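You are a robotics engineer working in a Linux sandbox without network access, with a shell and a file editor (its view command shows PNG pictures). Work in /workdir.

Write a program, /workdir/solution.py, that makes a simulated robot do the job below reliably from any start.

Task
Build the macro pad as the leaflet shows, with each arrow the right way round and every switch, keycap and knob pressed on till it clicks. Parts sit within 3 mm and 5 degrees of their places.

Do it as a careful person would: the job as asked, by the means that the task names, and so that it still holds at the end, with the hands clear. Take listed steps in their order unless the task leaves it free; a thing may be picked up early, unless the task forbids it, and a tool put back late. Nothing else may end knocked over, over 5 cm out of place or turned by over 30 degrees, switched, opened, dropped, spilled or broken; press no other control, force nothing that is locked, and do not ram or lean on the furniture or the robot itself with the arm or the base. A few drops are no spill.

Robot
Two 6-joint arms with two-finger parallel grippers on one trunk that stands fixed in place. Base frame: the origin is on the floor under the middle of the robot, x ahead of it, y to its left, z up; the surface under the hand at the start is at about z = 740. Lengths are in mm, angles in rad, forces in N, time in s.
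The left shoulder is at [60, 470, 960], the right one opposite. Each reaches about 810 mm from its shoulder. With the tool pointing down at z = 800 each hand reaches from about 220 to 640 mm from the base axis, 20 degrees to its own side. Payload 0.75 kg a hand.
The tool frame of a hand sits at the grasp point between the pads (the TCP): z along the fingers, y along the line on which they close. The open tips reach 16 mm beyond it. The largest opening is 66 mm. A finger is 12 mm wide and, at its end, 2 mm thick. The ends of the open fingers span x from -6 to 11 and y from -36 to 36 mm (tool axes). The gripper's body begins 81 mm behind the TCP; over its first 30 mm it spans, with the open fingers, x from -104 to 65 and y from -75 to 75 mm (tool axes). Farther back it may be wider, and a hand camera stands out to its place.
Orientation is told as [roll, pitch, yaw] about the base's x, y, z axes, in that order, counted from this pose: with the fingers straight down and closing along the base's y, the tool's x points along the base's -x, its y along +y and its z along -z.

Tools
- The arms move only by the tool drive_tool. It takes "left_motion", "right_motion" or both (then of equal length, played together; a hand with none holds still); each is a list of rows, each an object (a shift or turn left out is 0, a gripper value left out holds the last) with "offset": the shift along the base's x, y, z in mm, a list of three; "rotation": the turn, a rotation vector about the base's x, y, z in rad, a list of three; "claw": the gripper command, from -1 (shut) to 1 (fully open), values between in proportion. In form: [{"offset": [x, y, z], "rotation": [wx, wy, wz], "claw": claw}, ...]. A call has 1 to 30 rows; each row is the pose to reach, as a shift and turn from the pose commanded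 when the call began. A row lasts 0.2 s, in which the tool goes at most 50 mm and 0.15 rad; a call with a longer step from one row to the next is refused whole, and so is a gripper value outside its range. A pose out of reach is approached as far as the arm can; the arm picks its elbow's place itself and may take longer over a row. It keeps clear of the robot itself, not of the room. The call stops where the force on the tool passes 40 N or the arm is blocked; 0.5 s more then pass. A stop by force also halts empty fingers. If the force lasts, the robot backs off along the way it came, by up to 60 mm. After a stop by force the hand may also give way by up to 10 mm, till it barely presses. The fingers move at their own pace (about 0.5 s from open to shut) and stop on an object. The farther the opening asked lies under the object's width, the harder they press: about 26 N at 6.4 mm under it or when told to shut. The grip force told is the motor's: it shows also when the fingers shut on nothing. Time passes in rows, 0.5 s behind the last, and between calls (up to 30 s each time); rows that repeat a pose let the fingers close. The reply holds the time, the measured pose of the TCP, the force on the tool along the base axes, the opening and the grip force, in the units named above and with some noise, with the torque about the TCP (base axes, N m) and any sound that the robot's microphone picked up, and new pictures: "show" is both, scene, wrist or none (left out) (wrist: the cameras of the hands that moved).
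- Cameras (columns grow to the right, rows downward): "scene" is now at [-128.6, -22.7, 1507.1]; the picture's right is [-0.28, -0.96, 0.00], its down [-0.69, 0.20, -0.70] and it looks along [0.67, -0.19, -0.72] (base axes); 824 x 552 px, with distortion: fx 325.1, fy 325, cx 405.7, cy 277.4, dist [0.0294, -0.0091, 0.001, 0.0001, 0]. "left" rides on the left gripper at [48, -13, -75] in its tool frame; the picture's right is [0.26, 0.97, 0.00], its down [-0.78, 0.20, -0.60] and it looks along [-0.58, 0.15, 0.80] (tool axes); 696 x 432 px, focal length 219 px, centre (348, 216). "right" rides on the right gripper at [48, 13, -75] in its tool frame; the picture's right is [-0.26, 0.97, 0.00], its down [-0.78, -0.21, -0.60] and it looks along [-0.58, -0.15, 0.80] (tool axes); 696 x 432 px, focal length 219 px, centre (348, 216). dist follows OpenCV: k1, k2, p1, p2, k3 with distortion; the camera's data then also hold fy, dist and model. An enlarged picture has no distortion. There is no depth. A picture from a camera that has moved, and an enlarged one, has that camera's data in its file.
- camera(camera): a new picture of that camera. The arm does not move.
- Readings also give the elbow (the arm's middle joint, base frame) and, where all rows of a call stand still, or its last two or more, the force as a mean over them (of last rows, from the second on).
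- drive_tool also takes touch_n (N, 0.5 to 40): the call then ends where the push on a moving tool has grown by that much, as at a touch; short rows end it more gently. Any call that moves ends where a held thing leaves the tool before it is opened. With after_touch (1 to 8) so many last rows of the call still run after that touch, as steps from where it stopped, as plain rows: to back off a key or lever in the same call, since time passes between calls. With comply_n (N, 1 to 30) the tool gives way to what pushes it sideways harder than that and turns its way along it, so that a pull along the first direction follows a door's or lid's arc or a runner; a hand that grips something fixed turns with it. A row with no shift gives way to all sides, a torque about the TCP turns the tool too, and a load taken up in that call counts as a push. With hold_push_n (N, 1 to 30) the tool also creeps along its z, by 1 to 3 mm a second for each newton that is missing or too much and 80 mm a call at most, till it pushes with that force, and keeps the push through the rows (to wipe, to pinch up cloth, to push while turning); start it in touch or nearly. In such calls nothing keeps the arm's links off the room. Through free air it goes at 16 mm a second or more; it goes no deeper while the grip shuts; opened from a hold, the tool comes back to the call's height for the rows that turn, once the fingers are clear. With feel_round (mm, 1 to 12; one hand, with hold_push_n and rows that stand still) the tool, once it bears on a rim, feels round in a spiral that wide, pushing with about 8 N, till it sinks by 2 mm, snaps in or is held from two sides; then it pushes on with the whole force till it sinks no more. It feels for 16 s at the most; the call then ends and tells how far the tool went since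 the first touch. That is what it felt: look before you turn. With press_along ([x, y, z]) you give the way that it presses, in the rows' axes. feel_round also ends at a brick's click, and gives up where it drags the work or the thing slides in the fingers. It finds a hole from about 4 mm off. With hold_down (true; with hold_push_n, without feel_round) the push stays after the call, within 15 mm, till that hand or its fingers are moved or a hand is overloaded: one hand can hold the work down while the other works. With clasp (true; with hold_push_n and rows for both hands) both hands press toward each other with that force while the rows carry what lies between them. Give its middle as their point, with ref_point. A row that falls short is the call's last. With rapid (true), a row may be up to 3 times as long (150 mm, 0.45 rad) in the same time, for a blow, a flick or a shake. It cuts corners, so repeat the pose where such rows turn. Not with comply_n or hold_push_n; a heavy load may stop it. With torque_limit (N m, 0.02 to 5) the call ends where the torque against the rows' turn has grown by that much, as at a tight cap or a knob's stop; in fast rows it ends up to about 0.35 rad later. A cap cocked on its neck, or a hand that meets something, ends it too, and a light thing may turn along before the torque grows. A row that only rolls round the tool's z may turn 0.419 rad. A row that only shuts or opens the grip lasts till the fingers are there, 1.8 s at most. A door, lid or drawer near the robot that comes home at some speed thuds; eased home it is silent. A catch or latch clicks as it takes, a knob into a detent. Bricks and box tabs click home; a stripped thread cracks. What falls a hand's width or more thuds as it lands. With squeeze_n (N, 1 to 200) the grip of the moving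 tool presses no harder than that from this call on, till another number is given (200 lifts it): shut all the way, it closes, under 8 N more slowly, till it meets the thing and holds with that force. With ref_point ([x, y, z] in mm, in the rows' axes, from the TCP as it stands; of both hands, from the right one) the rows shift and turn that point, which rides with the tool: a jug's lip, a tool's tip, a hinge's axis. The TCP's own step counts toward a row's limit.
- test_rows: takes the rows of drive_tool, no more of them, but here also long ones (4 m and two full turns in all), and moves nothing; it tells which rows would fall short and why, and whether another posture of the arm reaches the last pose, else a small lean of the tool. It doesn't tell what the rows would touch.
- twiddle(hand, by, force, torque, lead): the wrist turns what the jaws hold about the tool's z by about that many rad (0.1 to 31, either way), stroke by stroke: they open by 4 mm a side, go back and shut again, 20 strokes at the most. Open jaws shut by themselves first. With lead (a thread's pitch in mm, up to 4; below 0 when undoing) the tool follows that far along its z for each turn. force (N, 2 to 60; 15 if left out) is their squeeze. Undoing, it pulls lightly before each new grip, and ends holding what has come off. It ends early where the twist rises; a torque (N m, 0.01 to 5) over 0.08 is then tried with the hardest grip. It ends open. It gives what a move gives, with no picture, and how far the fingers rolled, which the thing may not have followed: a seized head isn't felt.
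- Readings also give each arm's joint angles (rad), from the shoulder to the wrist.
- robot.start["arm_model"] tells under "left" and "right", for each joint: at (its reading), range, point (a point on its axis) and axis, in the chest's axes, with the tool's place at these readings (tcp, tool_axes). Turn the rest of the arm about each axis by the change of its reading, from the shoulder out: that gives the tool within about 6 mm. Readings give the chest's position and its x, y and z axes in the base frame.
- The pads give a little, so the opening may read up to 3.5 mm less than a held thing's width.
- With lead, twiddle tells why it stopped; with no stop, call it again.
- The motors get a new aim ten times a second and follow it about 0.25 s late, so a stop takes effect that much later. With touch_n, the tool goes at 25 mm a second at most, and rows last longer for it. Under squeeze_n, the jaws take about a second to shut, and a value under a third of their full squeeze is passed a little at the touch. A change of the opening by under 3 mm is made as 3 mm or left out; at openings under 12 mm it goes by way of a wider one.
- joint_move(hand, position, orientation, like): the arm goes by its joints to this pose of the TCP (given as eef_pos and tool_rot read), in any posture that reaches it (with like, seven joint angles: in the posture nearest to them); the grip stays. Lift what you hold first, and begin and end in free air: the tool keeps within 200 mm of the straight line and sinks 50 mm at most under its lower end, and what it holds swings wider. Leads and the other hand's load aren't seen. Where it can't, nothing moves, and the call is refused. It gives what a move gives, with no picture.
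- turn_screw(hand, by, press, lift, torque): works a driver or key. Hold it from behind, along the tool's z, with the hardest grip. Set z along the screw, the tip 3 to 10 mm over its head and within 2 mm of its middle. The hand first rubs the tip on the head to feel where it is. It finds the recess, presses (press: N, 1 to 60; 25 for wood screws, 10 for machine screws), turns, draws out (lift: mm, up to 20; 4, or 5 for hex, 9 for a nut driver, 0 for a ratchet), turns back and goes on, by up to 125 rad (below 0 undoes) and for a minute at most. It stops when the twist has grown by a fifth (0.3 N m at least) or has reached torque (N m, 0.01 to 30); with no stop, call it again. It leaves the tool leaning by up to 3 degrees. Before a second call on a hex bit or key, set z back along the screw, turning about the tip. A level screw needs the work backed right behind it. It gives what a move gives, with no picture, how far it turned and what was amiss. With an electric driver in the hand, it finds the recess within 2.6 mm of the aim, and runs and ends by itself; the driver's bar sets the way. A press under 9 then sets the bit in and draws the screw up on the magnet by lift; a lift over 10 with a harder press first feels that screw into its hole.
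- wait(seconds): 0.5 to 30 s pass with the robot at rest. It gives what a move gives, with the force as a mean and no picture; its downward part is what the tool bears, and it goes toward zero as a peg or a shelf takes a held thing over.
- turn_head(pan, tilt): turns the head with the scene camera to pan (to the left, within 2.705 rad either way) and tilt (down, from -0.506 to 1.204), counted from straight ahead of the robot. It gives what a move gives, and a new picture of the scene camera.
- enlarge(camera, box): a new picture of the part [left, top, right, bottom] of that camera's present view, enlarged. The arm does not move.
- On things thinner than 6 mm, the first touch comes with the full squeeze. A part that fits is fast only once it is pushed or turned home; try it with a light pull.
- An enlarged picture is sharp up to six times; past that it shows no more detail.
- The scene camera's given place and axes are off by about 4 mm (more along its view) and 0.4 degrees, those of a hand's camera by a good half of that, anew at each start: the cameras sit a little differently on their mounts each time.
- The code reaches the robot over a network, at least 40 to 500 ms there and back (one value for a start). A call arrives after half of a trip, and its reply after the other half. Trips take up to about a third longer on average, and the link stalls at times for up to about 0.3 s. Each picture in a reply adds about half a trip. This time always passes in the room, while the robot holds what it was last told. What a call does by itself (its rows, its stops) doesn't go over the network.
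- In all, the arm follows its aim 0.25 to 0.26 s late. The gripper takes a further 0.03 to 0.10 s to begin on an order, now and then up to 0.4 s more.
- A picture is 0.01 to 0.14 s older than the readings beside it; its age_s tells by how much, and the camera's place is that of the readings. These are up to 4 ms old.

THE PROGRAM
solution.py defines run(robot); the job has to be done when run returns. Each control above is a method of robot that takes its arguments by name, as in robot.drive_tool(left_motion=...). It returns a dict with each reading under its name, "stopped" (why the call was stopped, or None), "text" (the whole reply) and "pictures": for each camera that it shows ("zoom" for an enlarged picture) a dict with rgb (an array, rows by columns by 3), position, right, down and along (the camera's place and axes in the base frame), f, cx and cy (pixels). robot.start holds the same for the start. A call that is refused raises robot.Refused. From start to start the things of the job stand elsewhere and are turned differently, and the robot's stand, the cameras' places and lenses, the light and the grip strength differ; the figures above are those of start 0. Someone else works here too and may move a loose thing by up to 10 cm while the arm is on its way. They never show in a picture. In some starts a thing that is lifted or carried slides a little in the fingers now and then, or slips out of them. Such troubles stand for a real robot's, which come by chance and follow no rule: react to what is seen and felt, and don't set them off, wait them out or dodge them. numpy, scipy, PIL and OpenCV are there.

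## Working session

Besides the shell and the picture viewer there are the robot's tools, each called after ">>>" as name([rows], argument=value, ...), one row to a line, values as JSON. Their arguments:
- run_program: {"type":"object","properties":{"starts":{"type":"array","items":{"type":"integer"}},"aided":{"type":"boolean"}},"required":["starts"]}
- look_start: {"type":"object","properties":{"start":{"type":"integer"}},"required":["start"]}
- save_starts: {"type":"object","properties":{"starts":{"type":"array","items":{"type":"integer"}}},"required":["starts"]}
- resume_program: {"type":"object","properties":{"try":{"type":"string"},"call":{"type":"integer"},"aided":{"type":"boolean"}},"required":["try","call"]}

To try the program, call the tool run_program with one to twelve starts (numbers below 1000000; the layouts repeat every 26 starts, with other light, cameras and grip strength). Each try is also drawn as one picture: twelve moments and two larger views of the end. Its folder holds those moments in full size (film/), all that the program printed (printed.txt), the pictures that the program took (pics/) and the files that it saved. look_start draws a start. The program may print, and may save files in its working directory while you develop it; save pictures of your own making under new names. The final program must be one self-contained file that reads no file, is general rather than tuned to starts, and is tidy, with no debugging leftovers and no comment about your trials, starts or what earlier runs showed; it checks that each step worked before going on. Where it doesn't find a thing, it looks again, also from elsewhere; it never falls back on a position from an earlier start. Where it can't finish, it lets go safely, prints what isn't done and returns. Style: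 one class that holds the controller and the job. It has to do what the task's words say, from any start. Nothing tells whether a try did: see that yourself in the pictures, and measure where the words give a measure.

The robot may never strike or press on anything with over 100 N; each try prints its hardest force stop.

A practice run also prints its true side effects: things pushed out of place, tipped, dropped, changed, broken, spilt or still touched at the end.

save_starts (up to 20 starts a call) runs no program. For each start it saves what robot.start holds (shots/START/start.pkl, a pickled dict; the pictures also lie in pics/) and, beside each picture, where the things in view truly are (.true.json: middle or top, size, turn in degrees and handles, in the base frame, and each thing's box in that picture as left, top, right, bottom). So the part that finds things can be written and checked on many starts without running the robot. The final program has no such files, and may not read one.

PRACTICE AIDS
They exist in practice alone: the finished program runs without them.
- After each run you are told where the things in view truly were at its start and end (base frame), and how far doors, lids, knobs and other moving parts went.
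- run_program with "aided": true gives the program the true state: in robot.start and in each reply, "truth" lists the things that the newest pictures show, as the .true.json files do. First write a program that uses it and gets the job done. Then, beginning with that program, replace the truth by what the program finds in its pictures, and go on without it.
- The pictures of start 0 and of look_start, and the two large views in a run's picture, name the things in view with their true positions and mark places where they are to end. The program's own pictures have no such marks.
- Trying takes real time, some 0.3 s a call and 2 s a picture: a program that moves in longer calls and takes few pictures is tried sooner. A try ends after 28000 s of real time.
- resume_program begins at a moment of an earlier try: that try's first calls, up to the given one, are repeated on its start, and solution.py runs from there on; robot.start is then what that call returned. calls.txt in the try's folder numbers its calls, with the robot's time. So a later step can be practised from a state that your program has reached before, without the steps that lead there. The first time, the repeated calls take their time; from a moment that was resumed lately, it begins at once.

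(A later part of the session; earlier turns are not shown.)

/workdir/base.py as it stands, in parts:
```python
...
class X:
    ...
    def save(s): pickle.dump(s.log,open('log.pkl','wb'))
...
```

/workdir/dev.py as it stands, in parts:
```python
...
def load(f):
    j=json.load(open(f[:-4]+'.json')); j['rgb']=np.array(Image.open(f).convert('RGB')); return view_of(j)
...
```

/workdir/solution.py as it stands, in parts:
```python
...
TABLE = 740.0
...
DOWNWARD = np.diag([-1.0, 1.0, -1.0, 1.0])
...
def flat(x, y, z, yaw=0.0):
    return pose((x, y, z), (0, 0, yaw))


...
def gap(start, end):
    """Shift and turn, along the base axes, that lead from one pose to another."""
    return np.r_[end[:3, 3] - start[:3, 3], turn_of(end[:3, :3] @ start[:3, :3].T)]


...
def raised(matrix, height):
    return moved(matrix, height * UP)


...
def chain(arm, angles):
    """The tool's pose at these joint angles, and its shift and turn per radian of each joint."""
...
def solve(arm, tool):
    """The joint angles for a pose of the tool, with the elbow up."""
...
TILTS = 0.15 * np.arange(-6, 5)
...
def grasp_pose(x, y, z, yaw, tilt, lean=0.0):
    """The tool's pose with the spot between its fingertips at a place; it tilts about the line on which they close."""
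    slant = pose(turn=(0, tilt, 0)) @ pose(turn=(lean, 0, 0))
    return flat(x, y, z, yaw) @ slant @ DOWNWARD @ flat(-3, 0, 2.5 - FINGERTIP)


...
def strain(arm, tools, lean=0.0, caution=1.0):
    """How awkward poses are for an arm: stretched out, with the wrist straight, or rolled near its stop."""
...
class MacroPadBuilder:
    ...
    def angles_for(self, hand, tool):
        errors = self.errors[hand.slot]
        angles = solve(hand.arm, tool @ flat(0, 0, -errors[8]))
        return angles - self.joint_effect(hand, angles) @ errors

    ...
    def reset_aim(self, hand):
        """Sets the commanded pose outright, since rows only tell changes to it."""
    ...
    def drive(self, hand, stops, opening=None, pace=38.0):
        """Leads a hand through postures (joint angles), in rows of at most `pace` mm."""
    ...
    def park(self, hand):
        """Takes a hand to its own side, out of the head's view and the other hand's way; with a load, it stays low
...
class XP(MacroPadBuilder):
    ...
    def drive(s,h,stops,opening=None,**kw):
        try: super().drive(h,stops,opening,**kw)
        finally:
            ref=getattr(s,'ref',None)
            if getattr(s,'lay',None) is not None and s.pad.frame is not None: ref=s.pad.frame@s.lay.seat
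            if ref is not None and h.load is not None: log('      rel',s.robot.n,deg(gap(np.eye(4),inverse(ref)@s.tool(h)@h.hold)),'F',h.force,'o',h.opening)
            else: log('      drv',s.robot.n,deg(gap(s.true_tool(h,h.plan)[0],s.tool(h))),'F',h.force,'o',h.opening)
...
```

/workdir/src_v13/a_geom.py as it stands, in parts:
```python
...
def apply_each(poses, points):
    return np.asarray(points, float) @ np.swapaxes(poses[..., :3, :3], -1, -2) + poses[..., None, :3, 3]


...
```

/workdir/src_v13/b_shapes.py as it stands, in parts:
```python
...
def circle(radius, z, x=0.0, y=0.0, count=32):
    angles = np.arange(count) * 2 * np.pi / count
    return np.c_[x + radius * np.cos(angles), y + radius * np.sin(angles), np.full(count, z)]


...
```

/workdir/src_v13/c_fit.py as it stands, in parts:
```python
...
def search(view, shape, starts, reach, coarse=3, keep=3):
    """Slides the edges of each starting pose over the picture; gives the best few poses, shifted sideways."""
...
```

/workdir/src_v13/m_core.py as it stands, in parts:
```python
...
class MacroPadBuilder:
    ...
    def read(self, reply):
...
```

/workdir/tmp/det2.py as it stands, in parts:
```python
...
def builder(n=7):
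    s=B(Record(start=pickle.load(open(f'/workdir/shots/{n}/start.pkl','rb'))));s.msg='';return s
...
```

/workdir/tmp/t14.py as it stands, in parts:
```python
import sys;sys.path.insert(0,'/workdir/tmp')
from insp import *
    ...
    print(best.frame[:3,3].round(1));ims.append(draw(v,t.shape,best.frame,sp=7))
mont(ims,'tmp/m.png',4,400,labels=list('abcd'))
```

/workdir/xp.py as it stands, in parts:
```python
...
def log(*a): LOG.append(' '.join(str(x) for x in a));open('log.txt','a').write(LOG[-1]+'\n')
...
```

```bash
cd /workdir; cat src/d_arm.py; cat tmp/det2.py | head -24 | cut -c1-200; python - <<'E'
import pickle,glob
d=pickle.load(open(sorted(glob.glob('shots/*/start.pkl'))[0],'rb'))
for j in d['arm_model']['right']['joints'] if isinstance(d['arm_model']['right'],dict) and 'joints' in d['arm_model']['right'] else d['arm_model']['right']: print(j)
E
grep -h "!!" runs/0{4[0-9],50}_start*/log.txt | grep -o -E "(joint [0-9] at its end|out of reach[^(]*\([^;]*)" | sed -E 's/row[s]? [0-9, -]+//g' | sort | uniq -c | sort -rn | head
```

```text
# ---------------------------------------------------------------- the arms' kinematics

def arm_of(model, chest):
    """The six joints of an arm in the base frame, with the tool's pose at the model's joint angles."""
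    used = [index for index, (low, high) in enumerate(model["range"]) if high > low]
    points, axes = apply(chest, model["point"])[used], np.array(model["axis"])[used] @ chest[:3, :3].T
    tool = np.eye(4)
    tool[:3, :3] = Rotation.from_matrix(np.array(model["tool_axes"]).T).as_matrix()
    tool[:3, 3] = model["tcp"]
    tool = chest @ tool
    links = norm(np.diff([points[1], points[2], points[4], tool[:3, 3]], axis=0))
    arm = Record(points=points, axes=axes / norm(axes)[:, None], tool=tool, shoulder=points[1], links=links,
                 at=np.array(model["at"])[used])
    arm.zero = arm.at[:5] - bends(arm, tool)
    return arm


def chain(arm, angles):
    """The tool's pose at these joint angles, and its shift and turn per radian of each joint."""
    frame, points, axes = np.eye(4), [], []
    for point, axis, angle in zip(arm.points, arm.axes, angles - arm.at):
        points.append(apply(frame, point))
        axes.append(frame[:3, :3] @ axis)
        turn = pose(turn=axis * angle)
        turn[:3, 3] = point - turn[:3, :3] @ point
        frame = frame @ turn
    tool = frame @ arm.tool
    return tool, np.c_[np.cross(axes, tool[:3, 3] - points), axes].T


def wrist_of(arm, tool):
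    """The wrist's middle as seen from the shoulder."""
    return tool[:3, 3] - arm.links[2] * tool[:3, 2] - arm.shoulder


def bends(arm, tool):
    """The first five joint angles, up to constants, from the triangle of shoulder, elbow and wrist."""
    upper, lower, _ = arm.links
    wrist = wrist_of(arm, tool)
    span = min(norm(wrist), upper + lower - 1)
    bearing, slope = np.arctan2(wrist[1], wrist[0]), np.arcsin(wrist[2] / norm(wrist))
    rise = slope + np.arccos((upper ** 2 + span ** 2 - lower ** 2) / (2 * upper * span))
    fall = slope - np.arccos((lower ** 2 + span ** 2 - upper ** 2) / (2 * lower * span))
    ahead, left, up = tool[:3, 2] @ (flat(0, 0, 0, bearing) @ pose(turn=(0, -fall, 0)))[:3, :3]
    side = np.sign(arm.axes[0, 2])
    twist, pitch = np.arctan2(left, -up), np.arccos(np.clip(ahead, -1, 1))
    return np.array([side * bearing, -rise, rise - fall, side * twist, pitch])


def solve(arm, tool):
    """The joint angles for a pose of the tool, with the elbow up."""
    angles = np.r_[bends(arm, tool) + arm.zero, 0.0]
    reached, slopes = chain(arm, angles)
    angles[5] = gap(reached, tool)[3:] @ slopes[3:, 5]
    scale = np.array([1, 1, 1, 200, 200, 200.0])
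    for _ in range(2):
        reached, slopes = chain(arm, angles)
        slopes = slopes * scale[:, None]
        step = np.linalg.solve(slopes.T @ slopes + 4 * np.eye(6), slopes.T @ (gap(reached, tool) * scale))
        angles = angles + np.clip(step, -0.02, 0.02)
    return angles
# survey on saved scenes of runs, with the state of the checkpoint before it
import sys,time;sys.path.insert(0,'/workdir')
from dev import *
for _f in sorted(glob.glob('/workdir/src/[m-z]_*.py')): pass
exec(compile(''.join(open(f).read() for f in sorted(glob.glob('/workdir/src/[m-z]_*.py'))),'core','exec'))
class B(MacroPadBuilder):
    def adopt(s,view,things,sightings):
        s.msg+=f' {things[0].name[:3]}:'+','.join(f'{int(100*f.score)}' for f in sightings[max(len(things)-1,0):len(things)+1]);super().adopt(view,things,sightings)
def builder(n=7):
    s=B(Record(start=pickle.load(open(f'/workdir/shots/{n}/start.pkl','rb'))));s.msg='';return s
def scene(run,n):
    f=f'{run}/scene_{n:04d}';fr,ff,mid=pickle.load(open(f+'.pkl','rb'));return Record(rgb=np.ascontiguousarray(cv2.imread(f+'.jpg')[...,::-1]),frame=fr,told=fr,f=ff,middle=mid,cues={},screens=[],known
if __name__=='__main__':
  for a in sys.argv[1:]:
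    run,*ns=a.split(',');run='runs/'+run;_,_,T=run_data(run)
    for n in [int(x) for x in ns] or [int(f[-8:-4]) for f in sorted(glob.glob(run+'/scene_*.jpg'))]:
        s=builder();cks=[f for f in sorted(glob.glob(run+'/ck_*.ck')) if int(f[-7:-3])>=n] or sorted(glob.glob(run+'/ck_*.ck'))[-1:]
        old=pickle.load(open(cks[0],'rb'))
        for t,o in zip(s.things,old['things']):
            if o.seated: s.count_in(t)
        v=scene(run,n);v.eye=s.head;s.place_view(v);t0=time.time();s.find_things(v)
        print(run[-7:],n,f'{time.time()-t0:.0f}s',s.msg,'MISSING',[t.name for t in s.missing()],None if s.pad.frame is None else (s.pad.frame[:2,3].round(),round(np.degrees(yaw_of(s.pad.frame)))),[(t[
at
range
point
axis
slides
tcp
tool_axes
      6 out of reach, approached as far as the arm can: (: the arm would meet the robot's body
      2 out of reach, approached as far as the arm can: (: joint 2 at its end (1 is at the shoulder)
```

```bash
cd /workdir; python - <<'E'
import pickle,glob
d=pickle.load(open('shots/7/start.pkl','rb'))
for s in ('left','right'): print(d['arm_model'][s]['range'],d['arm_model'][s]['at'],d['arm_model'][s]['point'])
E
grep -h -B4 -A2 "would meet" runs/0{4[0-9],50}_start*/log.txt | cut -c1-250 | head -50; grep -l "at its end" runs/0{4[0-9],50}_start*/log.txt
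```

```text
[[-3.05433, 3.05433], [-1.81514, 1.22173], [0.0, 0.0], [0.03491, 3.10669], [-3.05433, 3.05433], [-1.8326, 2.19911], [-3.05433, 3.05433]] [0.46129, 0.02374, 0.0, 1.68965, 0.00105, 1.44251, 0.4585] [[60.0, 470.0, -48.0], [60.0, 470.0, 0.0], [60.0, 470.0, 0.0], [119.7, 440.3, 298.5], [297.0, 352.2, 270.1], [385.6, 308.2, 255.9], [384.2, 308.8, 151.1]]
[[-3.05433, 3.05433], [-1.81514, 1.22173], [0.0, 0.0], [0.03491, 3.10669], [-3.05433, 3.05433], [-1.8326, 2.19911], [-3.05433, 3.05433]] [0.9444, 0.46094, 0.0, 1.11317, 0.00017, 1.58476, 0.93881] [[60.0, -470.0, -48.1], [60.0, -470.0, 0.0], [60.0, -470.0, 0.0], [169.5, -318.7, 242.2], [286.8, -156.7, 241.5], [345.4, -75.6, 241.2], [344.3, -77.1, 136.4]]
      drv 443 [ 0.  -0.3  0.7  0.2 -0.2  0.1] F [2.4 0.3 0.2] o 22.1
      drv 445 [-0.3  1.9 -1.9  0.2  0.2 -0.2] F [-0.2  1.   0.5] o 36.1
     fit 446 100 0.57 245 [-0.5 -1.   0.8 -0.   0.1  0.3] sd [2.3 2.3 0.7 0.3 0.3 4.4]
      drv 447 [ 0.7 -0.7  1.1 -0.  -0.2 -0.1] F [-0.7  3.3  1.8] o 36.1
   !! 448 None left hand out of reach, approached as far as the arm can: row 4 (row 4: the arm would meet the robot's body; short by 6.0 mm and 0.0 rad)
      drv 448 [ 0.7 -2.  14.1 -0.6 -0.2 -0.1] F [-0.3  2.3  7.7] o 36.1
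   !! 449 None left hand out of reach, approached as far as the arm can: row 5 (row 5: the arm would meet the robot's body; short by 3.0 mm and 0.0 rad)
      drv 449 [-0.8 -1.4 13.9 -0.  -0.  -1.4] F [-1.5  6.9 10.8] o 36.1
      drv 450 [-1.  -1.1 13.9  0.1  0.  -1.5] F [-1.4  6.4  9.9] o 36.1
--
     fit 513 120 0.17 134 [-0.1  0.7  0.2 -0.1 -0.4 -0.1] sd [1.5 1.5 1.5 1.7 1.7 1.7]
     fit 513 120 0.21 106 [2.3 0.9 0.2 0.  0.6 0.3] sd [1.5 1.5 1.5 1.7 1.7 1.7]
     fit 513 120 0.12 115 [ 0.  -0.1 -0.   0.2 -0.  -0.2] sd [1.5 1.5 1.5 1.7 1.7 1.7]
[513 1184s] inspect switch [420. 112. 767.] False False true ([428.0, 83.0, 762.0], 0, -4.0)
   !! 515 None left hand out of reach, approached as far as the arm can: row 2 (row 2: the arm would meet the robot's body; short by 9.0 mm and 0.122 rad)
      drv 515 [16.1 -2.3 -3.5 -4.5 -5.6  9.7] F [0.5 3.6 0.7] o 66.0
[515 1200s] RECOVER
--
     fit 528 834 0.45 950 [-0.8  0.8  7.6 -0.3  0.5  0.4] sd [2.6 2.5 2.3 1.5 1.5 0.9]
     spot 528 switch [384. 102. 748.] [(0.09, 246, 0, 'R', [358.0, 90.0, 746.0]), (0.06, 212, 80, 'R', [359.0, 90.0, 748.0]), (0.0, 0, 80, 'R', [392.0, 77.0, 748.0])]
[528 1220s] inspect switch [384. 102. 748.] False False true ([401.0, 85.0, 762.0], 0, -95.0)
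      drv 530 [-1.3 -1.   1.9 -0.1 -0.2  0. ] F [ 2.1 -0.7  1. ] o 66.0
   !! 531 None right hand out of reach, approached as far as the arm can: row 17 (row 17: the arm would meet the robot's body; short by 11.0 mm and 0.035 rad)
      drv 531 [ 5.6 -5.5  4.7  0.4 -0.3 -1.4] F [-1.9 -3.3  1.1] o 66.0
     spot 532 switch [228. -78. 748.] [(0.35, 214, 177, '', [237.0, -64.0, 749.0]), (0.39, 243, 0, 'R', [220.0, -63.0, 746.0]), (0.33, 211, 155, '', [235.0, -64.0, 752.0])]
   !! 533 None right hand out of reach, approached as far as the arm can: row 4 (row 4: the arm would meet the robot's body; short by 2.0 mm and 0.087 rad)
      drv 533 [ 39.4 -18.8  28.6 -31.7  23.6  55.6] F [ 2.7  4.5 -0.1] o 66.0
[533 1240s] RECOVER
--
      drv 249 [-1.9 -0.7  2.  -0.1 -0.1 -0. ] F [0.8 0.6 0.9] o 16.9
     fit 250 71 0.62 227 [ 0.1  0.  -0.7 -0.  -0.8 -0.2] sd [1.  0.4 0.6 0.9 1.7 0.9]
     fit 250 71 0.63 221 [ 0.1  0.1 -0.9 -0.1 -0.9 -0.2] sd [ 3.3  0.7  3.   3.1 11.4  5.5]
    load [-0.1 -0.1  0.7  0.   0.8  0.2]  
   !! 251 None right hand out of reach, approached as far as the arm can: row 3 (row 3: the arm would meet the robot's body; short by 4.0 mm and 0.0 rad)
      drv 251 [-0.2  0.5 11.5 -0.2 -0.  -0.1] F [-1.3 -3.5  0.9] o 16.9
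      drv 252 [-1.  -0.   9.3 -0.4  0.4 -0. ] F [ 0.2  0.2 -3. ] o 16.9
runs/040_start79/log.txt
runs/050_start292/log.txt
```

```bash
cd /workdir; for f in $(grep -l "would meet" runs/0{3[5-9],4[0-9],50}_start*/log.txt); do echo $f; grep -E "take |feel |free spot|would meet" $f | grep -B1 "would meet" | cut -c1-200; done; grep -B3 -A1 "at its end" runs/040_start79/log.txt | cut -c1-200; grep -B6 "fallen short" runs/040_start{79,83}/log.txt | cut -c18-200 | head -40
```

```text
runs/041_start120/log.txt
[442 1055s] take red left  tool tilt 0.3 lean -0.0 cost 3.6 at [279.  49. 740.] 19 tilt 0 stop None
   !! 448 None left hand out of reach, approached as far as the arm can: row 4 (row 4: the arm would meet the robot's body; short by 6.0 mm and 0.0 rad)
   !! 449 None left hand out of reach, approached as far as the arm can: row 5 (row 5: the arm would meet the robot's body; short by 3.0 mm and 0.0 rad)
runs/046_start224/log.txt
[469 1038s] feel switch span 549 q [0.81 0.91 1.07 0.18 1.08 2.21] tilt 0.14 ()
   !! 515 None left hand out of reach, approached as far as the arm can: row 2 (row 2: the arm would meet the robot's body; short by 9.0 mm and 0.122 rad)
   !! 531 None right hand out of reach, approached as far as the arm can: row 17 (row 17: the arm would meet the robot's body; short by 11.0 mm and 0.035 rad)
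   !! 533 None right hand out of reach, approached as far as the arm can: row 4 (row 4: the arm would meet the robot's body; short by 2.0 mm and 0.087 rad)
runs/050_start293/log.txt
[240 472s] take blue right  tool tilt 0.3 lean 0.0 cost 7.3 at [515. -95. 740.] -91 tilt 0 stop (array([308., -16.]), -97)
   !! 251 None right hand out of reach, approached as far as the arm can: row 3 (row 3: the arm would meet the robot's body; short by 4.0 mm and 0.0 rad)
   adopt gold 1 [(0.73, 551.0, 79.0), (np.float32(0.27), 390.0, -44.0)]
   adopt silver 1 [(0.54, 555.0, -79.0), (np.float32(0.33), 530.0, 442.0)]
[315 656s] survey missing ['switch', 'switch']
   !! 316 None right hand out of reach, approached as far as the arm can: row 25 (row 25: joint 2 at its end (1 is at the shoulder); short by 15.0 mm and 0.0 rad)
      drv 317 [ 5.3  6.8 42.8  0.3 -2.5  0.8] F [-1.9  0.1  6.8] o 63.9
log.txt-[684 1473s] survey missing ['silver']
log.txt-      drv 686 [-0.1  0.9 17.1  0.7 -0.7  0.1] F [-28.9  -4.7  27.3] o 62.3
log.txt-      drv 691 [ 0.4  0.7 -1.9  0.1 -0.2  0.1] F [1.1 1.  1.3] o 66.0
log.txt-[692 1503s] inspect silver [ 648. -348.  748.] True ([628.0, -342.0, 752.0], 69) true None
log.txt-[692 1503s] take silver right ROUGH tool tilt 0.3 lean 0.0 cost 52.1 at [ 635. -342.  749.] 175 tilt 69 stop None
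log.txt-      drv 693 [ 8.7  1.6 16.9  0.7 -2.3 -0.2] F [ 2.3  0.8 14.4] o 36.9
log.txt:[693 1508s] MISHAP the arm has fallen short

log.txt-[723 1560s] survey missing ['silver']
log.txt-      drv 725 [ 0.8  0.  16.4  0.9 -0.9 -0.3] F [-28.5  -4.9  24.7] o 63.2
log.txt-      drv 730 [ 0.9  1.8 -0.  -0.1 -0.1  0.2] F [1.7 1.2 0.7] o 66.0
log.txt-[731 1590s] inspect silver [ 650. -346.  748.] True ([626.0, -342.0, 751.0], 76) true None
log.txt-[731 1590s] take silver right ROUGH tool tilt 0.62 lean -0.12 cost 54.8 at [ 634. -342.  749.] 179 tilt 76 stop None
log.txt-      drv 733 [13.1  0.6 20.7  1.7 -3.  -1. ] F [ 0.7 -0.2 14.1] o 37.8
log.txt:[733 1603s] MISHAP the arm has fallen short
```

```bash
cd /workdir; grep -h -E "laid board" runs/0{46,47,48,50}_start*/log.txt | grep False | cut -c1-120; echo; grep -h -c "laid board.*True" runs/0{46,47,48,50}_start*/log.txt | paste -sd+ | bc; grep -n -B16 -m1 "laid board" runs/050_start1056/log.txt | cut -c1-150;  grep -n -B16 -m1 "laid board" runs/048_start256/log.txt | cut -c1-150
```

```text
[54 103s] laid board [-0.4  3.2  4.2  9.9  0.3 -1. ] False
[64 122s] laid board [ 0.6  5.1  6.4  9.5  0.1 -0.9] False
[68 142s] laid board [-0.1 -0.4 -1.9  0.8  0.7 -0. ] False
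[101 232s] laid board [ 0.1  0.3 -1.9  0.3 -1.1 -0. ] False
[124 241s] laid board [ 0.6 -2.5  3.5 -9.7 -0.1  1. ] False
[135 263s] laid board [  1.4  -2.8   3.6 -10.1   0.9   0.9] False
[103 238s] laid board [-2.4 -1.1  3.   0.4  3.9  0.2] False
[115 268s] laid board [-4.4 -0.5  4.   0.4  4.2 -0.2] False

118-     fit 93 86 0.52 694 [ 0.6  5.6 -2.   1.   0.1  0.7] sd [3.3 3.4 2.3 1.5 1.5 1.3]
119-     fit 93 86 0.45 652 [ 0.8  7.1  0.8  0.8 -0.4  0.7] sd [3.3 3.4 2.3 1.5 1.5 1.3]
120-      rel 94 [ 0.8  1.  22.8  0.3 -0.1 -0. ] F [0.1 0.5 0.9] o 4.7
121-     fit 95 112 0.46 269 [-1.3  0.6 -2.6  3.5 -1.5 -2.4] sd [0.8 0.9 1.4 1.6 1.  0.9]
122-     fit 95 112 0.46 268 [-1.4  0.3 -3.   3.2 -1.7 -2.7] sd [ 3.6  3.7  8.7 10.9  5.   5.1]
123-    load [ 1.4 -1.4  2.2  0.9  3.8  2.1]  
124-      rel 96 [-0.8 -0.9 11.1 -0.   0.   0. ] F [-2.7  2.2  1.5] o 4.7
125-      rel 97 [ 0.   0.3 10.2  0.  -0.1  0. ] F [-2.7  2.8  1.3] o 4.7
126-      rel 98 [ 0.6 -2.1  0.  -0.2 -0.   0.1] F [-1.9  2.8  1.5] o 4.7
127-      rel 99 [ 0.2 -2.4 -0.4 -0.2 -0.   0. ] F [-5.5  5.   1. ] o 4.7
128-      drv 100 [ 1.  -1.1 -0.5 -0.1 -0.1  0. ] F [0.1 0.  0. ] o 13.7
129-      drv 101 [ 0.2  0.  -1.7  0.   0.2  0.1] F [ 0.3 -0.9 -1.7] o 13.7
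130-     fit 102 112 0.63 354 [-1.5  0.4  3.9 -3.6  2.3 -0.3] sd [2.8 2.8 2.2 2.3 1.7 1.6]
131-     fit 103 86 0.47 577 [ 0.3  0.1 -0.7  0.3 -0.1  0.1] sd [2.3 2.4 1.  0.3 0.3 1.2]
132-     fit 103 86 0.68 594 [ 1.3  1.1 -1.9 -0.   0.3 -0.1] sd [3.  3.1 2.2 1.5 1.5 1.3]
133-     fit 103 86 0.44 554 [ 0.1  1.4  0.5  0.4 -0.6  0.1] sd [3.  3.1 2.2 1.5 1.5 1.3]
134:[103 238s] laid board [-2.4 -1.1  3.   0.4  3.9  0.2] False
141-      rel 113 [-48.6  49.9  39.6  -0.   -0.2   0.3] F [ 0.5 -0.2  1.1] o 4.6
142-     fit 114 112 0.71 752 [-1.3 -0.6 -0.2  0.3  0.7  0. ] sd [1.1 0.7 1.2 0.9 1.7 0.9]
143-     fit 114 112 0.72 750 [-1.3 -0.6 -0.3  0.2  0.7  0. ] sd [ 5.   3.6  6.8  3.4 11.4  5.2]
144-    load [-1.1  0.4  0.8  0.3 -0.7 -0.2]  
145-     fit 115 86 0.66 739 [-0.6  1.8 -0.1 -0.2  0.1  0. ] sd [2.4 2.3 0.8 0.3 0.3 1.2]
146-      rel 116 [ 1.  -0.2 20.9 -0.  -0.3 -0.2] F [ 0.3 -0.2  0.4] o 4.6
147-     fit 117 112 0.66 755 [-1.4 -0.7 -0.5  0.4  0.8  0.1] sd [1.1 0.7 1.2 0.9 1.7 0.9]
148-     fit 117 112 0.66 752 [-1.5 -0.9 -0.8  0.2  0.7  0.2] sd [ 5.   3.5  6.9  3.3 11.4  5.3]
149-    load [-1.1  0.6  1.1  0.4 -0.7 -0.3]  
150-      rel 118 [ 0.1 -0.7 10.1 -0.2  0.4 -0. ] F [1.  0.3 1. ] o 4.6
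151-      rel 119 [-0.4  0.6  6.9  0.3  0.3  0.4] F [-1.8  1.  16.2] o 4.7
152-      rel 120 [0.1 0.2 7.3 0.3 0.1 0.9] F [ 1.7 -1.7 -0.2] o 4.6
153-      drv 121 [-0.6  0.2  1.   0.2  0.2  0.4] F [ 1.2 -0.9 -1.6] o 13.6
154-      drv 122 [-0.9  0.4 -1.3  0.1  0.2  0.2] F [ 0.9 -0.5 -1.4] o 13.6
155-     fit 123 112 0.6 557 [-0.1  3.6 -3.5  9.1 -3.8  0.5] sd [2.8 2.8 2.1 2.3 1.7 1.6]
156-     fit 124 86 0.64 690 [-0.4  0.3  0.2 -0.2  0.2 -0.2] sd [2.3 2.3 0.7 0.3 0.3 1.2]
157:[124 241s] laid board [ 0.6 -2.5  3.5 -9.7 -0.1  1. ] Falsebash: bc: command not found
```

```bash
cd /workdir; cat mk.sh fin.sh; cat > e23.py <<'E'
class XQ(XP):
    "maps where the arms would meet the body"
    def run(s):
        rng=np.random.default_rng(int(abs(s.hands[0].reading[0,3])*1000));out=[]
        for h in s.hands: s.reset_aim(h)
        for h in s.hands: s.park(h)
        for h in s.hands:
            s.park(s.hands[h is s.hands[0]]);h.parked=False
            side=np.sign(h.arm.shoulder[1]);home=flat(380,side*150,900,-side*0.8)@DOWNWARD
            s.drive(h,[s.angles_for(h,home)]*3);s.reset_aim(h);q0=solve(h.arm,h.aim);n=0
            while n<330:
                T=grasp_pose(rng.uniform(200,400),rng.uniform(-330,330),TABLE+rng.choice([5,5,60,110]),rng.uniform(-np.pi,np.pi),rng.choice(TILTS),rng.choice([0,0,-0.3,0.3]))
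                if strain(h.arm,T[None])[0]>15: continue
                n+=1;q=solve(h.arm,T);rows=[]
                up=solve(h.arm,raised(T,60))
                for a in list(np.linspace(q0,up,9)[1:])+[q]:
                    g=gap(h.aim,chain(h.arm,a)[0]);rows.append({'offset':g[:3].tolist(),'rotation':g[3:].tolist()})
                try: t=s.robot.test_rows(**{h.name+'_motion':rows})['text']
                except s.robot.Refused as e: t='REFUSED '+str(e)
                out.append((h.name,T,q,t))
        pickle.dump(out,open('reach.pkl','wb'));print(out[0][3][:300])
E
./mk.sh; cat e23.py >> solution.py
```

```text
#!/bin/bash
# mk.sh [stop expression on s] [checkpoint file]
cd /workdir
cat src/[a-z]_*.py xp.py > solution.py
if [ -n "$1" ]; then echo "XP.STOP=lambda s:$1" >> solution.py; fi
if [ -n "$2" ]; then echo "BLOBS=['$(base64 -w0 $2)']" >> solution.py; fi
python3 -m py_compile solution.py
#!/bin/bash
cd /workdir
cat src/[a-z]_*.py > solution.py
printf '\n\ndef run(robot):\n    MacroPadBuilder(robot).run()\n' >> solution.py
python3 -m py_compile solution.py && wc -l solution.py
```

>>> run_program(starts=[7,8,9], aided=true)

```text
start 7: the program ran to its end; ended at 159 s after 669 calls; force stops 0; side effects: none; picture: runs/051_start7/film.png
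truly, at the start (base frame, mm): macro pad case middle [470.0, 109.0, 750.0], turned 170.0 degrees; keypad circuit board middle [338.0, 306.0, 749.0], turned 147.0 degrees; switch plate middle [328.0, 60.0, 756.0], turned -87.0 degrees; key switch middle [462.0, 190.0, 748.0], turned -84.0 degrees; red keycap middle [521.0, -12.0, 746.0], turned -81.0 degrees; key switch middle [382.0, 211.0, 748.0], turned -127.0 degrees; orange keycap middle [471.0, -13.0, 746.0], turned -30.0 degrees; key switch middle [438.0, 283.0, 748.0], turned -110.0 degrees; yellow keycap middle [415.0, -25.0, 746.0], turned -67.0 degrees; key switch middle [579.0, 239.0, 748.0], turned -78.0 degrees; green keycap middle [459.0, 29.0, 746.0], turned 129.0 degrees; key switch middle [488.0, 275.0, 748.0], turned -121.0 degrees; blue keycap middle [512.0, -97.0, 746.0], turned -91.0 degrees; key switch middle [478.0, 237.0, 748.0], turned -80.0 degrees; purple keycap middle [366.0, -108.0, 746.0], turned 160.0 degrees; gold knob middle [567.0, 296.0, 748.0], turned -112.0 degrees
truly, at the end (base frame, mm): macro pad case middle [470.0, 109.0, 750.0], turned 170.0 degrees; keypad circuit board middle [338.0, 306.0, 749.0], turned 147.0 degrees; switch plate middle [328.0, 60.0, 756.0], turned -87.0 degrees; key switch middle [462.0, 190.0, 748.0], turned -84.0 degrees; red keycap middle [521.0, -12.0, 746.0], turned -81.0 degrees; key switch middle [382.0, 211.0, 748.0], turned -127.0 degrees; orange keycap middle [471.0, -13.0, 746.0], turned -30.0 degrees; key switch middle [438.0, 283.0, 748.0], turned -110.0 degrees; yellow keycap middle [415.0, -25.0, 746.0], turned -67.0 degrees; key switch middle [579.0, 239.0, 748.0], turned -78.0 degrees; green keycap middle [459.0, 29.0, 746.0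], turned 129.0 degrees; key switch middle [488.0, 275.0, 748.0], turned -121.0 degrees; blue keycap middle [512.0, -97.0, 746.0], turned -91.0 degrees; key switch middle [478.0, 237.0, 748.0], turned -80.0 degrees; purple keycap middle [366.0, -108.0, 746.0], turned 160.0 degrees; gold knob middle [567.0, 296.0, 748.0], turned -112.0 degrees
every row is in reach
 real 258

start 8: the program ran to its end; ended at 178 s after 669 calls; force stops 0; side effects: none; picture: runs/051_start8/film.png
truly, at the start (base frame, mm): macro pad case middle [509.0, 13.0, 750.0], turned -56.0 degrees; keypad circuit board middle [336.0, 199.0, 760.0], turned 179.0 degrees; switch plate middle [318.0, -128.0, 756.0], turned -112.0 degrees; key switch middle [321.0, 185.0, 748.0], turned -49.0 degrees; red keycap middle [623.0, -69.0, 746.0], turned 158.0 degrees; key switch middle [367.0, 14.0, 748.0], turned -67.0 degrees; orange keycap middle [456.0, -107.0, 746.0], turned 65.0 degrees; key switch middle [394.0, 55.0, 748.0], turned -68.0 degrees; yellow keycap middle [468.0, -159.0, 746.0], turned -23.0 degrees; key switch middle [445.0, 137.0, 748.0], turned -58.0 degrees; green keycap middle [418.0, -151.0, 746.0], turned -120.0 degrees; key switch middle [428.0, 180.0, 748.0], turned -57.0 degrees; blue keycap middle [525.0, -96.0, 746.0], turned 48.0 degrees; key switch middle [610.0, 25.0, 748.0], turned -58.0 degrees; purple keycap middle [412.0, -245.0, 746.0], turned 139.0 degrees; gold knob middle [600.0, 147.0, 748.0], turned 149.0 degrees
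truly, at the end (base frame, mm): macro pad case middle [509.0, 13.0, 750.0], turned -56.0 degrees; keypad circuit board middle [336.0, 199.0, 760.0], turned 179.0 degrees; switch plate middle [318.0, -128.0, 756.0], turned -112.0 degrees; key switch middle [321.0, 185.0, 748.0], turned -49.0 degrees; red keycap middle [623.0, -69.0, 746.0], turned 158.0 degrees; key switch middle [367.0, 14.0, 748.0], turned -67.0 degrees; orange keycap middle [456.0, -107.0, 746.0], turned 65.0 degrees; key switch middle [394.0, 55.0, 748.0], turned -68.0 degrees; yellow keycap middle [468.0, -159.0, 746.0], turned -23.0 degrees; key switch middle [445.0, 137.0, 748.0], turned -58.0 degrees; green keycap middle [418.0, -151.0, 746.0], turned -120.0 degrees; key switch middle [428.0, 180.0, 748.0], turned -57.0 degrees; blue keycap middle [525.0, -96.0, 746.0], turned 48.0 degrees; key switch middle [610.0, 25.0, 748.0], turned -58.0 degrees; purple keycap middle [412.0, -245.0, 746.0], turned 139.0 degrees; gold knob middle [600.0, 147.0, 748.0], turned 149.0 degrees
every row is in reach
 real 268

start 9: the program ran to its end; ended at 68 s after 669 calls; force stops 0; side effects: none; picture: runs/051_start9/film.png
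truly, at the start (base frame, mm): macro pad case middle [521.0, -11.0, 750.0], turned 76.0 degrees; keypad circuit board middle [366.0, 130.0, 762.0], turned -26.0 degrees; switch plate middle [330.0, -85.0, 756.0], turned -90.0 degrees; red keycap middle [418.0, -52.0, 746.0], turned -71.0 degrees; key switch middle [378.0, 92.0, 748.0], turned -93.0 degrees; orange keycap middle [477.0, -134.0, 746.0], turned -162.0 degrees; key switch middle [430.0, 142.0, 748.0], turned -92.0 degrees; yellow keycap middle [476.0, -222.0, 746.0], turned 152.0 degrees; key switch middle [428.0, 92.0, 748.0], turned -92.0 degrees; green keycap middle [384.0, 34.0, 746.0], turned 142.0 degrees; key switch middle [596.0, 184.0, 748.0], turned -97.0 degrees; blue keycap middle [523.0, -164.0, 746.0], turned -73.0 degrees; key switch middle [541.0, 151.0, 748.0], turned -55.0 degrees; purple keycap middle [322.0, -200.0, 746.0], turned -121.0 degrees; gold knob middle [586.0, 107.0, 748.0], turned 170.0 degrees; silver knob middle [626.0, -147.0, 748.0], turned -97.0 degrees
truly, at the end (base frame, mm): macro pad case middle [521.0, -11.0, 750.0], turned 76.0 degrees; keypad circuit board middle [366.0, 130.0, 762.0], turned -26.0 degrees; switch plate middle [330.0, -85.0, 756.0], turned -90.0 degrees; red keycap middle [418.0, -52.0, 746.0], turned -71.0 degrees; key switch middle [378.0, 92.0, 748.0], turned -93.0 degrees; orange keycap middle [477.0, -134.0, 746.0], turned -162.0 degrees; key switch middle [430.0, 142.0, 748.0], turned -92.0 degrees; yellow keycap middle [476.0, -222.0, 746.0], turned 152.0 degrees; key switch middle [428.0, 92.0, 748.0], turned -92.0 degrees; green keycap middle [384.0, 34.0, 746.0], turned 142.0 degrees; key switch middle [596.0, 184.0, 748.0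], turned -97.0 degrees; blue keycap middle [523.0, -164.0, 746.0], turned -73.0 degrees; key switch middle [541.0, 151.0, 748.0], turned -55.0 degrees; purple keycap middle [322.0, -200.0, 746.0], turned -121.0 degrees; gold knob middle [586.0, 107.0, 748.0], turned 170.0 degrees; silver knob middle [626.0, -147.0, 748.0], turned -97.0 degrees
every row is in reach
 real 177
```

```bash
cd /workdir; cat > tmp/reach.py <<'E'
import sys,re;sys.path.insert(0,'/workdir/tmp')
from det2 import *
from collections import Counter
S=builder();R=[r for n in (7,8,9) for r in pickle.load(open(f'runs/051_start{n}/reach.pkl','rb'))]
print(Counter(re.sub(r'[0-9.]+','#',r[3])[:110] for r in R).most_common(8))
bad=np.array(['body' in r[3] for r in R]);print(bad.mean())
import matplotlib;matplotlib.use('Agg');import matplotlib.pyplot as P
fig,A=P.subplots(2,3,figsize=(16,10));A=A.ravel()
T=np.array([r[1] for r in R]);Q=np.array([r[2] for r in R]);sg=np.array([1 if r[0]=='left' else -1 for r in R])
for ax,(nm,p) in zip(A,[('tcp',(0,0,0)),('wrist',(0,0,-S.hands[0].arm.links[2])),('body',(0,0,-100)),('rear',(-104,0,-81)),('cam',(48,0,-75))]):
    X=apply_each(T,[p])[:,0];ax.scatter(X[:,0],X[:,1]*sg,c=np.where(bad,'r','b'),s=7);ax.set_title(nm);ax.grid()
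A[5].scatter(Q[:,4],Q[:,5]*sg,c=np.where(bad,'r','b'),s=7)
P.tight_layout();P.savefig('tmp/m.png',dpi=75)
E
python tmp/reach.py
```

```text
[('every row is in reach', 1650), ("right hand would fall short: row # (row #: the arm would meet the robot's body; short by # mm and # rad; no cl", 96), ("left hand would fall short: row # (row #: the arm would meet the robot's body; short by # mm and # rad; no cle", 94), ("left hand would fall short: row #, # (row #: the arm would meet the robot's body; short by # mm and # rad; no ", 47), ("right hand would fall short: row #, # (row #: the arm would meet the robot's body; short by # mm and # rad; no", 44), ('right hand would fall short: row #, # (row #: joint # at its end (# is at the shoulder); short by # mm and # r', 16), ('left hand would fall short: row #, # (row #: joint # at its end (# is at the shoulder); short by # mm and # ra', 11), ("left hand would fall short: row #, #, # (row #: the arm would meet the robot's body; short by # mm and # rad; ", 6)]
0.14898989898989898Traceback (most recent call last):
  File "/workdir/tmp/reach.py", line 7, in <module>
    import matplotlib;matplotlib.use('Agg');import matplotlib.pyplot as P
    ^^^^^^^^^^^^^^^^^
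ModuleNotFoundError: No module named 'matplotlib'
```

```bash
cd /workdir; python - <<'E'
s=open('tmp/reach.py').read().split('import matplotlib')[0]
s+='''
T=np.array([r[1] for r in R]);Q=np.array([r[2] for r in R]);sg=np.array([1 if r[0]=='left' else -1 for r in R])
def sc(x,y,nm,xr,yr,xs,ys):
    im=np.full((420,480,3),255,np.uint8);fx=lambda v:int((v-xr[0])/(xr[1]-xr[0])*480);fy=lambda v:int(420-(v-yr[0])/(yr[1]-yr[0])*420)
    for v in np.arange(xr[0],xr[1],xs): cv2.line(im,(fx(v),0),(fx(v),420),(200,200,200));cv2.putText(im,f'{v:g}',(fx(v),415),0,0.4,(0,0,0))
    for v in np.arange(yr[0],yr[1],ys): cv2.line(im,(0,fy(v)),(480,fy(v)),(200,200,200));cv2.putText(im,f'{v:g}',(2,fy(v)),0,0.4,(0,0,0))
    for a,b,k in zip(x,y,bad): cv2.circle(im,(fx(a),fy(b)),2,(255,0,0) if k else (0,0,255),-1)
    cv2.putText(im,nm,(200,15),0,0.6,(0,0,0));return im
if __name__=='__main__':
  ims=[]
  for nm,p in [('tcp',(0,0,0)),('wrist',(0,0,-S.hands[0].arm.links[2])),('body',(0,0,-100)),('rear',(-104,0,-81))]:
    X=apply_each(T,[p])[:,0];ims.append(sc(X[:,0],X[:,1]*sg,nm,(50,500),(-400,400),50,100))
  ims.append(sc(Q[:,4],Q[:,5],'pitch,roll',(0,2.5),(-3.2,3.2),0.5,1));ims.append(sc(Q[:,1],Q[:,2],'q2,q3',(-0.5,1.5),(0,2.5),0.25,0.5))
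  Image.fromarray(np.concatenate([np.concatenate(ims[:3],1),np.concatenate(ims[3:],1)])).save('tmp/m.png')
'''
open('tmp/reach.py','w').write(s)
E
python tmp/reach.py >/dev/null
```

```text
(no output)
```

View /workdir/tmp/m.png

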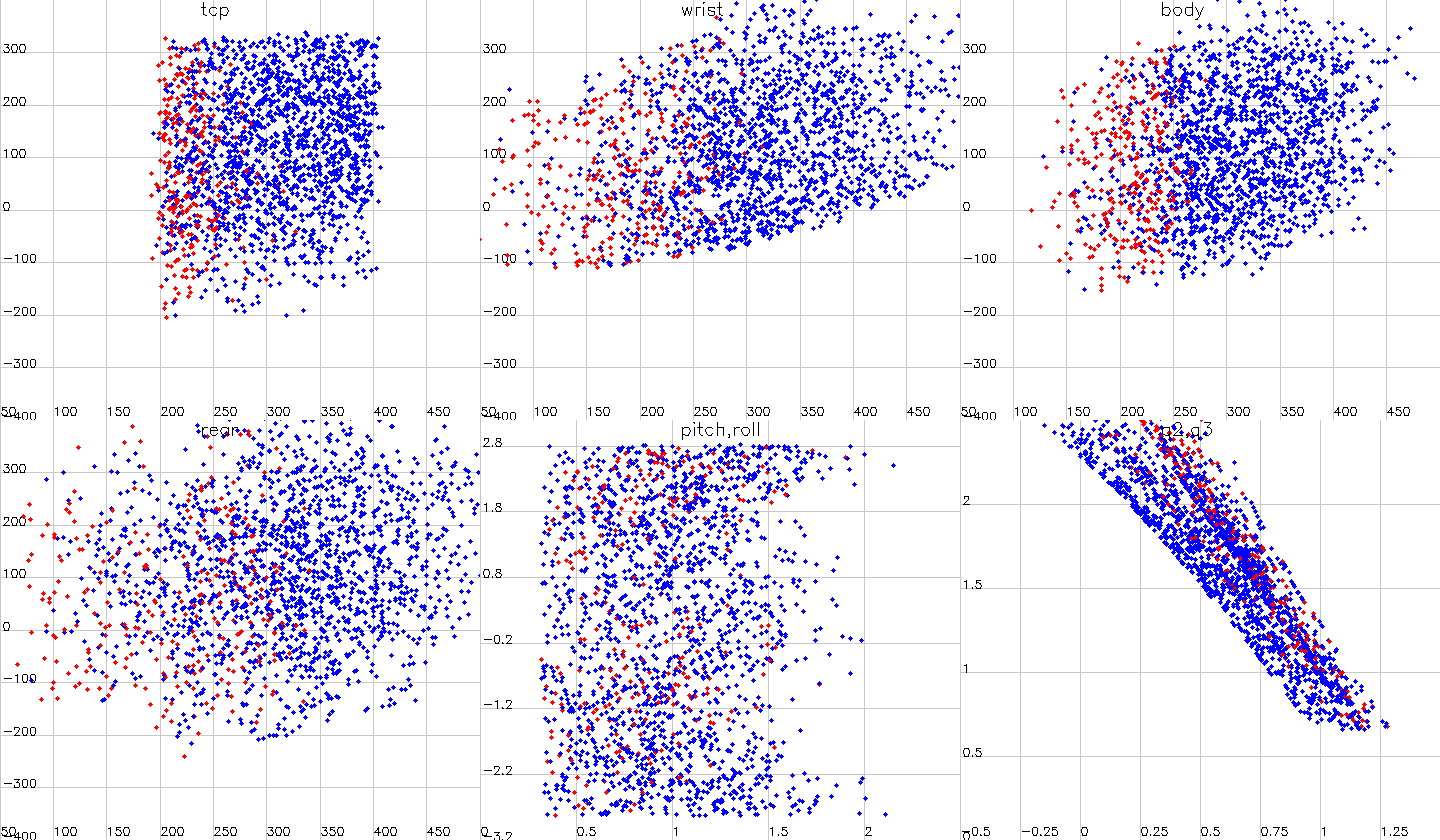

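```bash
cd /workdir; cat > tmp/reach2.py <<'E'
exec(open('/workdir/tmp/reach.py').read().split("def sc(")[0])
print(Counter(re.findall(r'joint \d at',r[3])[0] for r in R if 'at its end' in r[3]))
for r in [r for r in R if 'at its end' in r[3]][:8]: print(r[2].round(2),r[3][:90])
from scipy.optimize import minimize
sgn=np.where(bad,1,-1)
ok=np.array(['at its end' not in r[3] for r in R])
def dist(p,X,Z):
    a,b=p[...,0]-X,p[...,2]-Z
    return np.hypot(np.maximum(a,0),np.maximum(b,0))+np.minimum(np.maximum(a,b),0)
def score(v):
    X,Z=v[:2];pts=np.array([[v[2],v[3],v[4]],[v[2],-v[3],v[4]],[v[6],0,v[7]],[0,0,v[9]]]);rad=np.array([v[5],v[5],v[8],v[10]])
    return (dist(apply_each(T,pts),X,Z)-rad).min(1)
def loss(v): return np.logaddexp(0,sgn*score(v)/3)[ok].sum()
best=min((minimize(loss,np.array([180,800,0,40,-100,30,70,-100,30,-186,40])+np.random.default_rng(i).normal(size=11)*15,method='Powell') for i in range(8)),key=lambda r:r.fun)
print(best.x.round(),best.fun,((score(best.x)<0)!=bad)[ok].sum())
for z in (-60,-80,-100,-120):
  for Z in (740,780,820,860,900,950):
    d=dist(apply_each(T,[(0,0,z)])[:,0],150,Z);th=np.sort(d[bad])[-2];print(z,Z,round(th),'excluded good',((d<th)&~bad).sum(),end=' | ')
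  print()
E
python tmp/reach2.py | tail -n +3
```

```text
Counter({'joint 6 at': 27, 'joint 2 at': 4, 'joint 5 at': 2})
[ 1.22  0.72  1.32 -0.07  0.97 -2.7 ] left hand would fall short: row 8, 9 (row 8: joint 6 at its end (1 is at the shoulder); sh
[0.4  0.56 1.92 0.29 0.93 2.61] left hand would fall short: row 8, 9 (row 8: joint 6 at its end (1 is at the shoulder); sh
[ 0.8   1.04  0.71  0.23  2.11 -2.81] left hand would fall short: row 8 (row 8: joint 5 at its end (1 is at the shoulder); short
[ 1.09  1.26  0.7   0.91  0.55 -1.2 ] left hand would fall short: row 9 (row 9: joint 2 at its end (1 is at the shoulder); short
[0.48 0.27 2.18 0.22 0.41 2.66] left hand would fall short: row 8, 9 (row 8: joint 6 at its end (1 is at the shoulder); sh
[ 1.42  0.46  1.72 -0.67  0.81 -2.18] left hand would fall short: row 8, 9 (row 8: joint 6 at its end (1 is at the shoulder); sh
[0.42 0.6  1.46 0.11 1.61 2.78] left hand would fall short: row 8, 9 (row 8: joint 6 at its end (1 is at the shoulder); sh
[ 1.38  0.7   1.39 -0.39  0.97 -2.79] right hand would fall short: row 8, 9 (row 8: joint 6 at its end (1 is at the shoulder); s
[ 175.  831.    1.   24.  -62.   51. -118. -106.    9. -103.   55.] 92.0160587552601 45
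-60 740 179 excluded good 477 | -60 780 155 excluded good 460 | -60 820 141 excluded good 483 | -60 860 140 excluded good 578 | -60 900 140 excluded good 603 | -60 950 140 excluded good 604 | 
-80 740 183 excluded good 411 | -80 780 156 excluded good 385 | -80 820 136 excluded good 364 | -80 860 128 excluded good 405 | -80 900 128 excluded good 468 | -80 950 128 excluded good 481 | 
-100 740 189 excluded good 359 | -100 780 158 excluded good 310 | -100 820 134 excluded good 277 | -100 860 119 excluded good 268 | -100 900 117 excluded good 348 | -100 950 117 excluded good 382 | 
-120 740 208 excluded good 423 | -120 780 172 excluded good 340 | -120 820 140 excluded good 267 | -120 860 126 excluded good 295 | -120 900 125 excluded good 402 | -120 950 125 excluded good 469 | 
```

```bash
cd /workdir; cat > tmp/reach3.py <<'E'
exec(open('/workdir/tmp/reach2.py').read().split("def score")[0].replace("print(","(").replace("for r in [r for r in R if 'at its end' in r[3]][:8]:","if 0:"))
def score(v):
    X,Z=v[:2];pts=np.array([[0,v[2],v[3]],[0,-v[2],v[3]],[v[4],0,v[5]],[0,0,v[6]]])
    return dist(apply_each(T,pts),X,Z).min(1)-v[7]
def loss(v): return np.logaddexp(0,sgn*score(v)/3)[ok].sum()
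best=min((minimize(loss,np.array([180,820,24,-62,-70,-100,-110,50])+np.random.default_rng(i).normal(size=8)*10,method='Powell') for i in range(6)),key=lambda r:r.fun)
print(best.x.round(),best.fun,((score(best.x)<0)!=bad)[ok].sum())
s=score(np.round(best.x/5)*5)
for lo,hi in zip([-99,-15,-10,-5,0,5,10,15,20,30],[-15,-10,-5,0,5,10,15,20,30,999]): m=(s>=lo)&(s<hi)&ok;print(lo,hi,m.sum(),bad[m].sum())
E
python tmp/reach3.py | tail -n 11
grep -h -B1 -E "inspect switch" runs/0{46,48,50}_start*/log.txt > /dev/null
python - <<'E'
import glob,re,ast
n=0
for f in sorted(glob.glob('runs/04[68]_start*/log.txt')+glob.glob('runs/050_start*/log.txt')):
    sp=[]
    for l in open(f):
        if l.startswith('     spot'): sp.append(l)
        elif ' inspect ' in l:
            m=re.search(r'inspect (\w+) \[(.*?)\] (\w+) .*true \(\[(.*?)\], (\d+)',l)
            if m and sp:
                p=[float(x) for x in m[2].split()];t=[float(x) for x in m[4].split(',')]
                if int(m[5])<3 and t[2]<750 and abs(p[0]-t[0])+abs(p[1]-t[1])<25:
                    n+=1
                    if len(sp)>1 or m[3]!='True': print(f[5:17],m[3],re.sub(r'np.float\d+|\.0','',sp[0].strip())[5:190])
            sp=[]
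print(n)
E
```

```text
[ 167.  824.   28.  -60.  -66. -131. -113.   58.] 105.94122762861207 51
-99 -15 210 210
-15 -10 25 22
-10 -5 35 26
-5 0 39 16
0 5 40 16
5 10 42 4
10 15 45 1
15 20 48 0
20 30 105 0
30 999 1358 0
046_start224 True 304 switch [378. 140. 748.] [(0.46, 173, 65, '', [385, 140, 751]), (0.22, 179, 90, '', [393, 133, 752])]
046_start224 True 323 switch [402. 202. 748.] [(0.6, 221, 172, '', [411, 205, 756]), (0.15, 156, 85, '', [418, 201, 751])]
046_start225 False 417 switch [587. 318. 746.] [(0.38, 122, 80, 'R', [584, 322, 748]), (0.26, 131, 93, '', [594, 318, 746])]
046_start225 False 435 switch [572. 308. 748.] [(0.51, 219, 157, '', [585, 316, 755]), (0.32, 125, 80, 'R', [584, 322, 748])]
127
```

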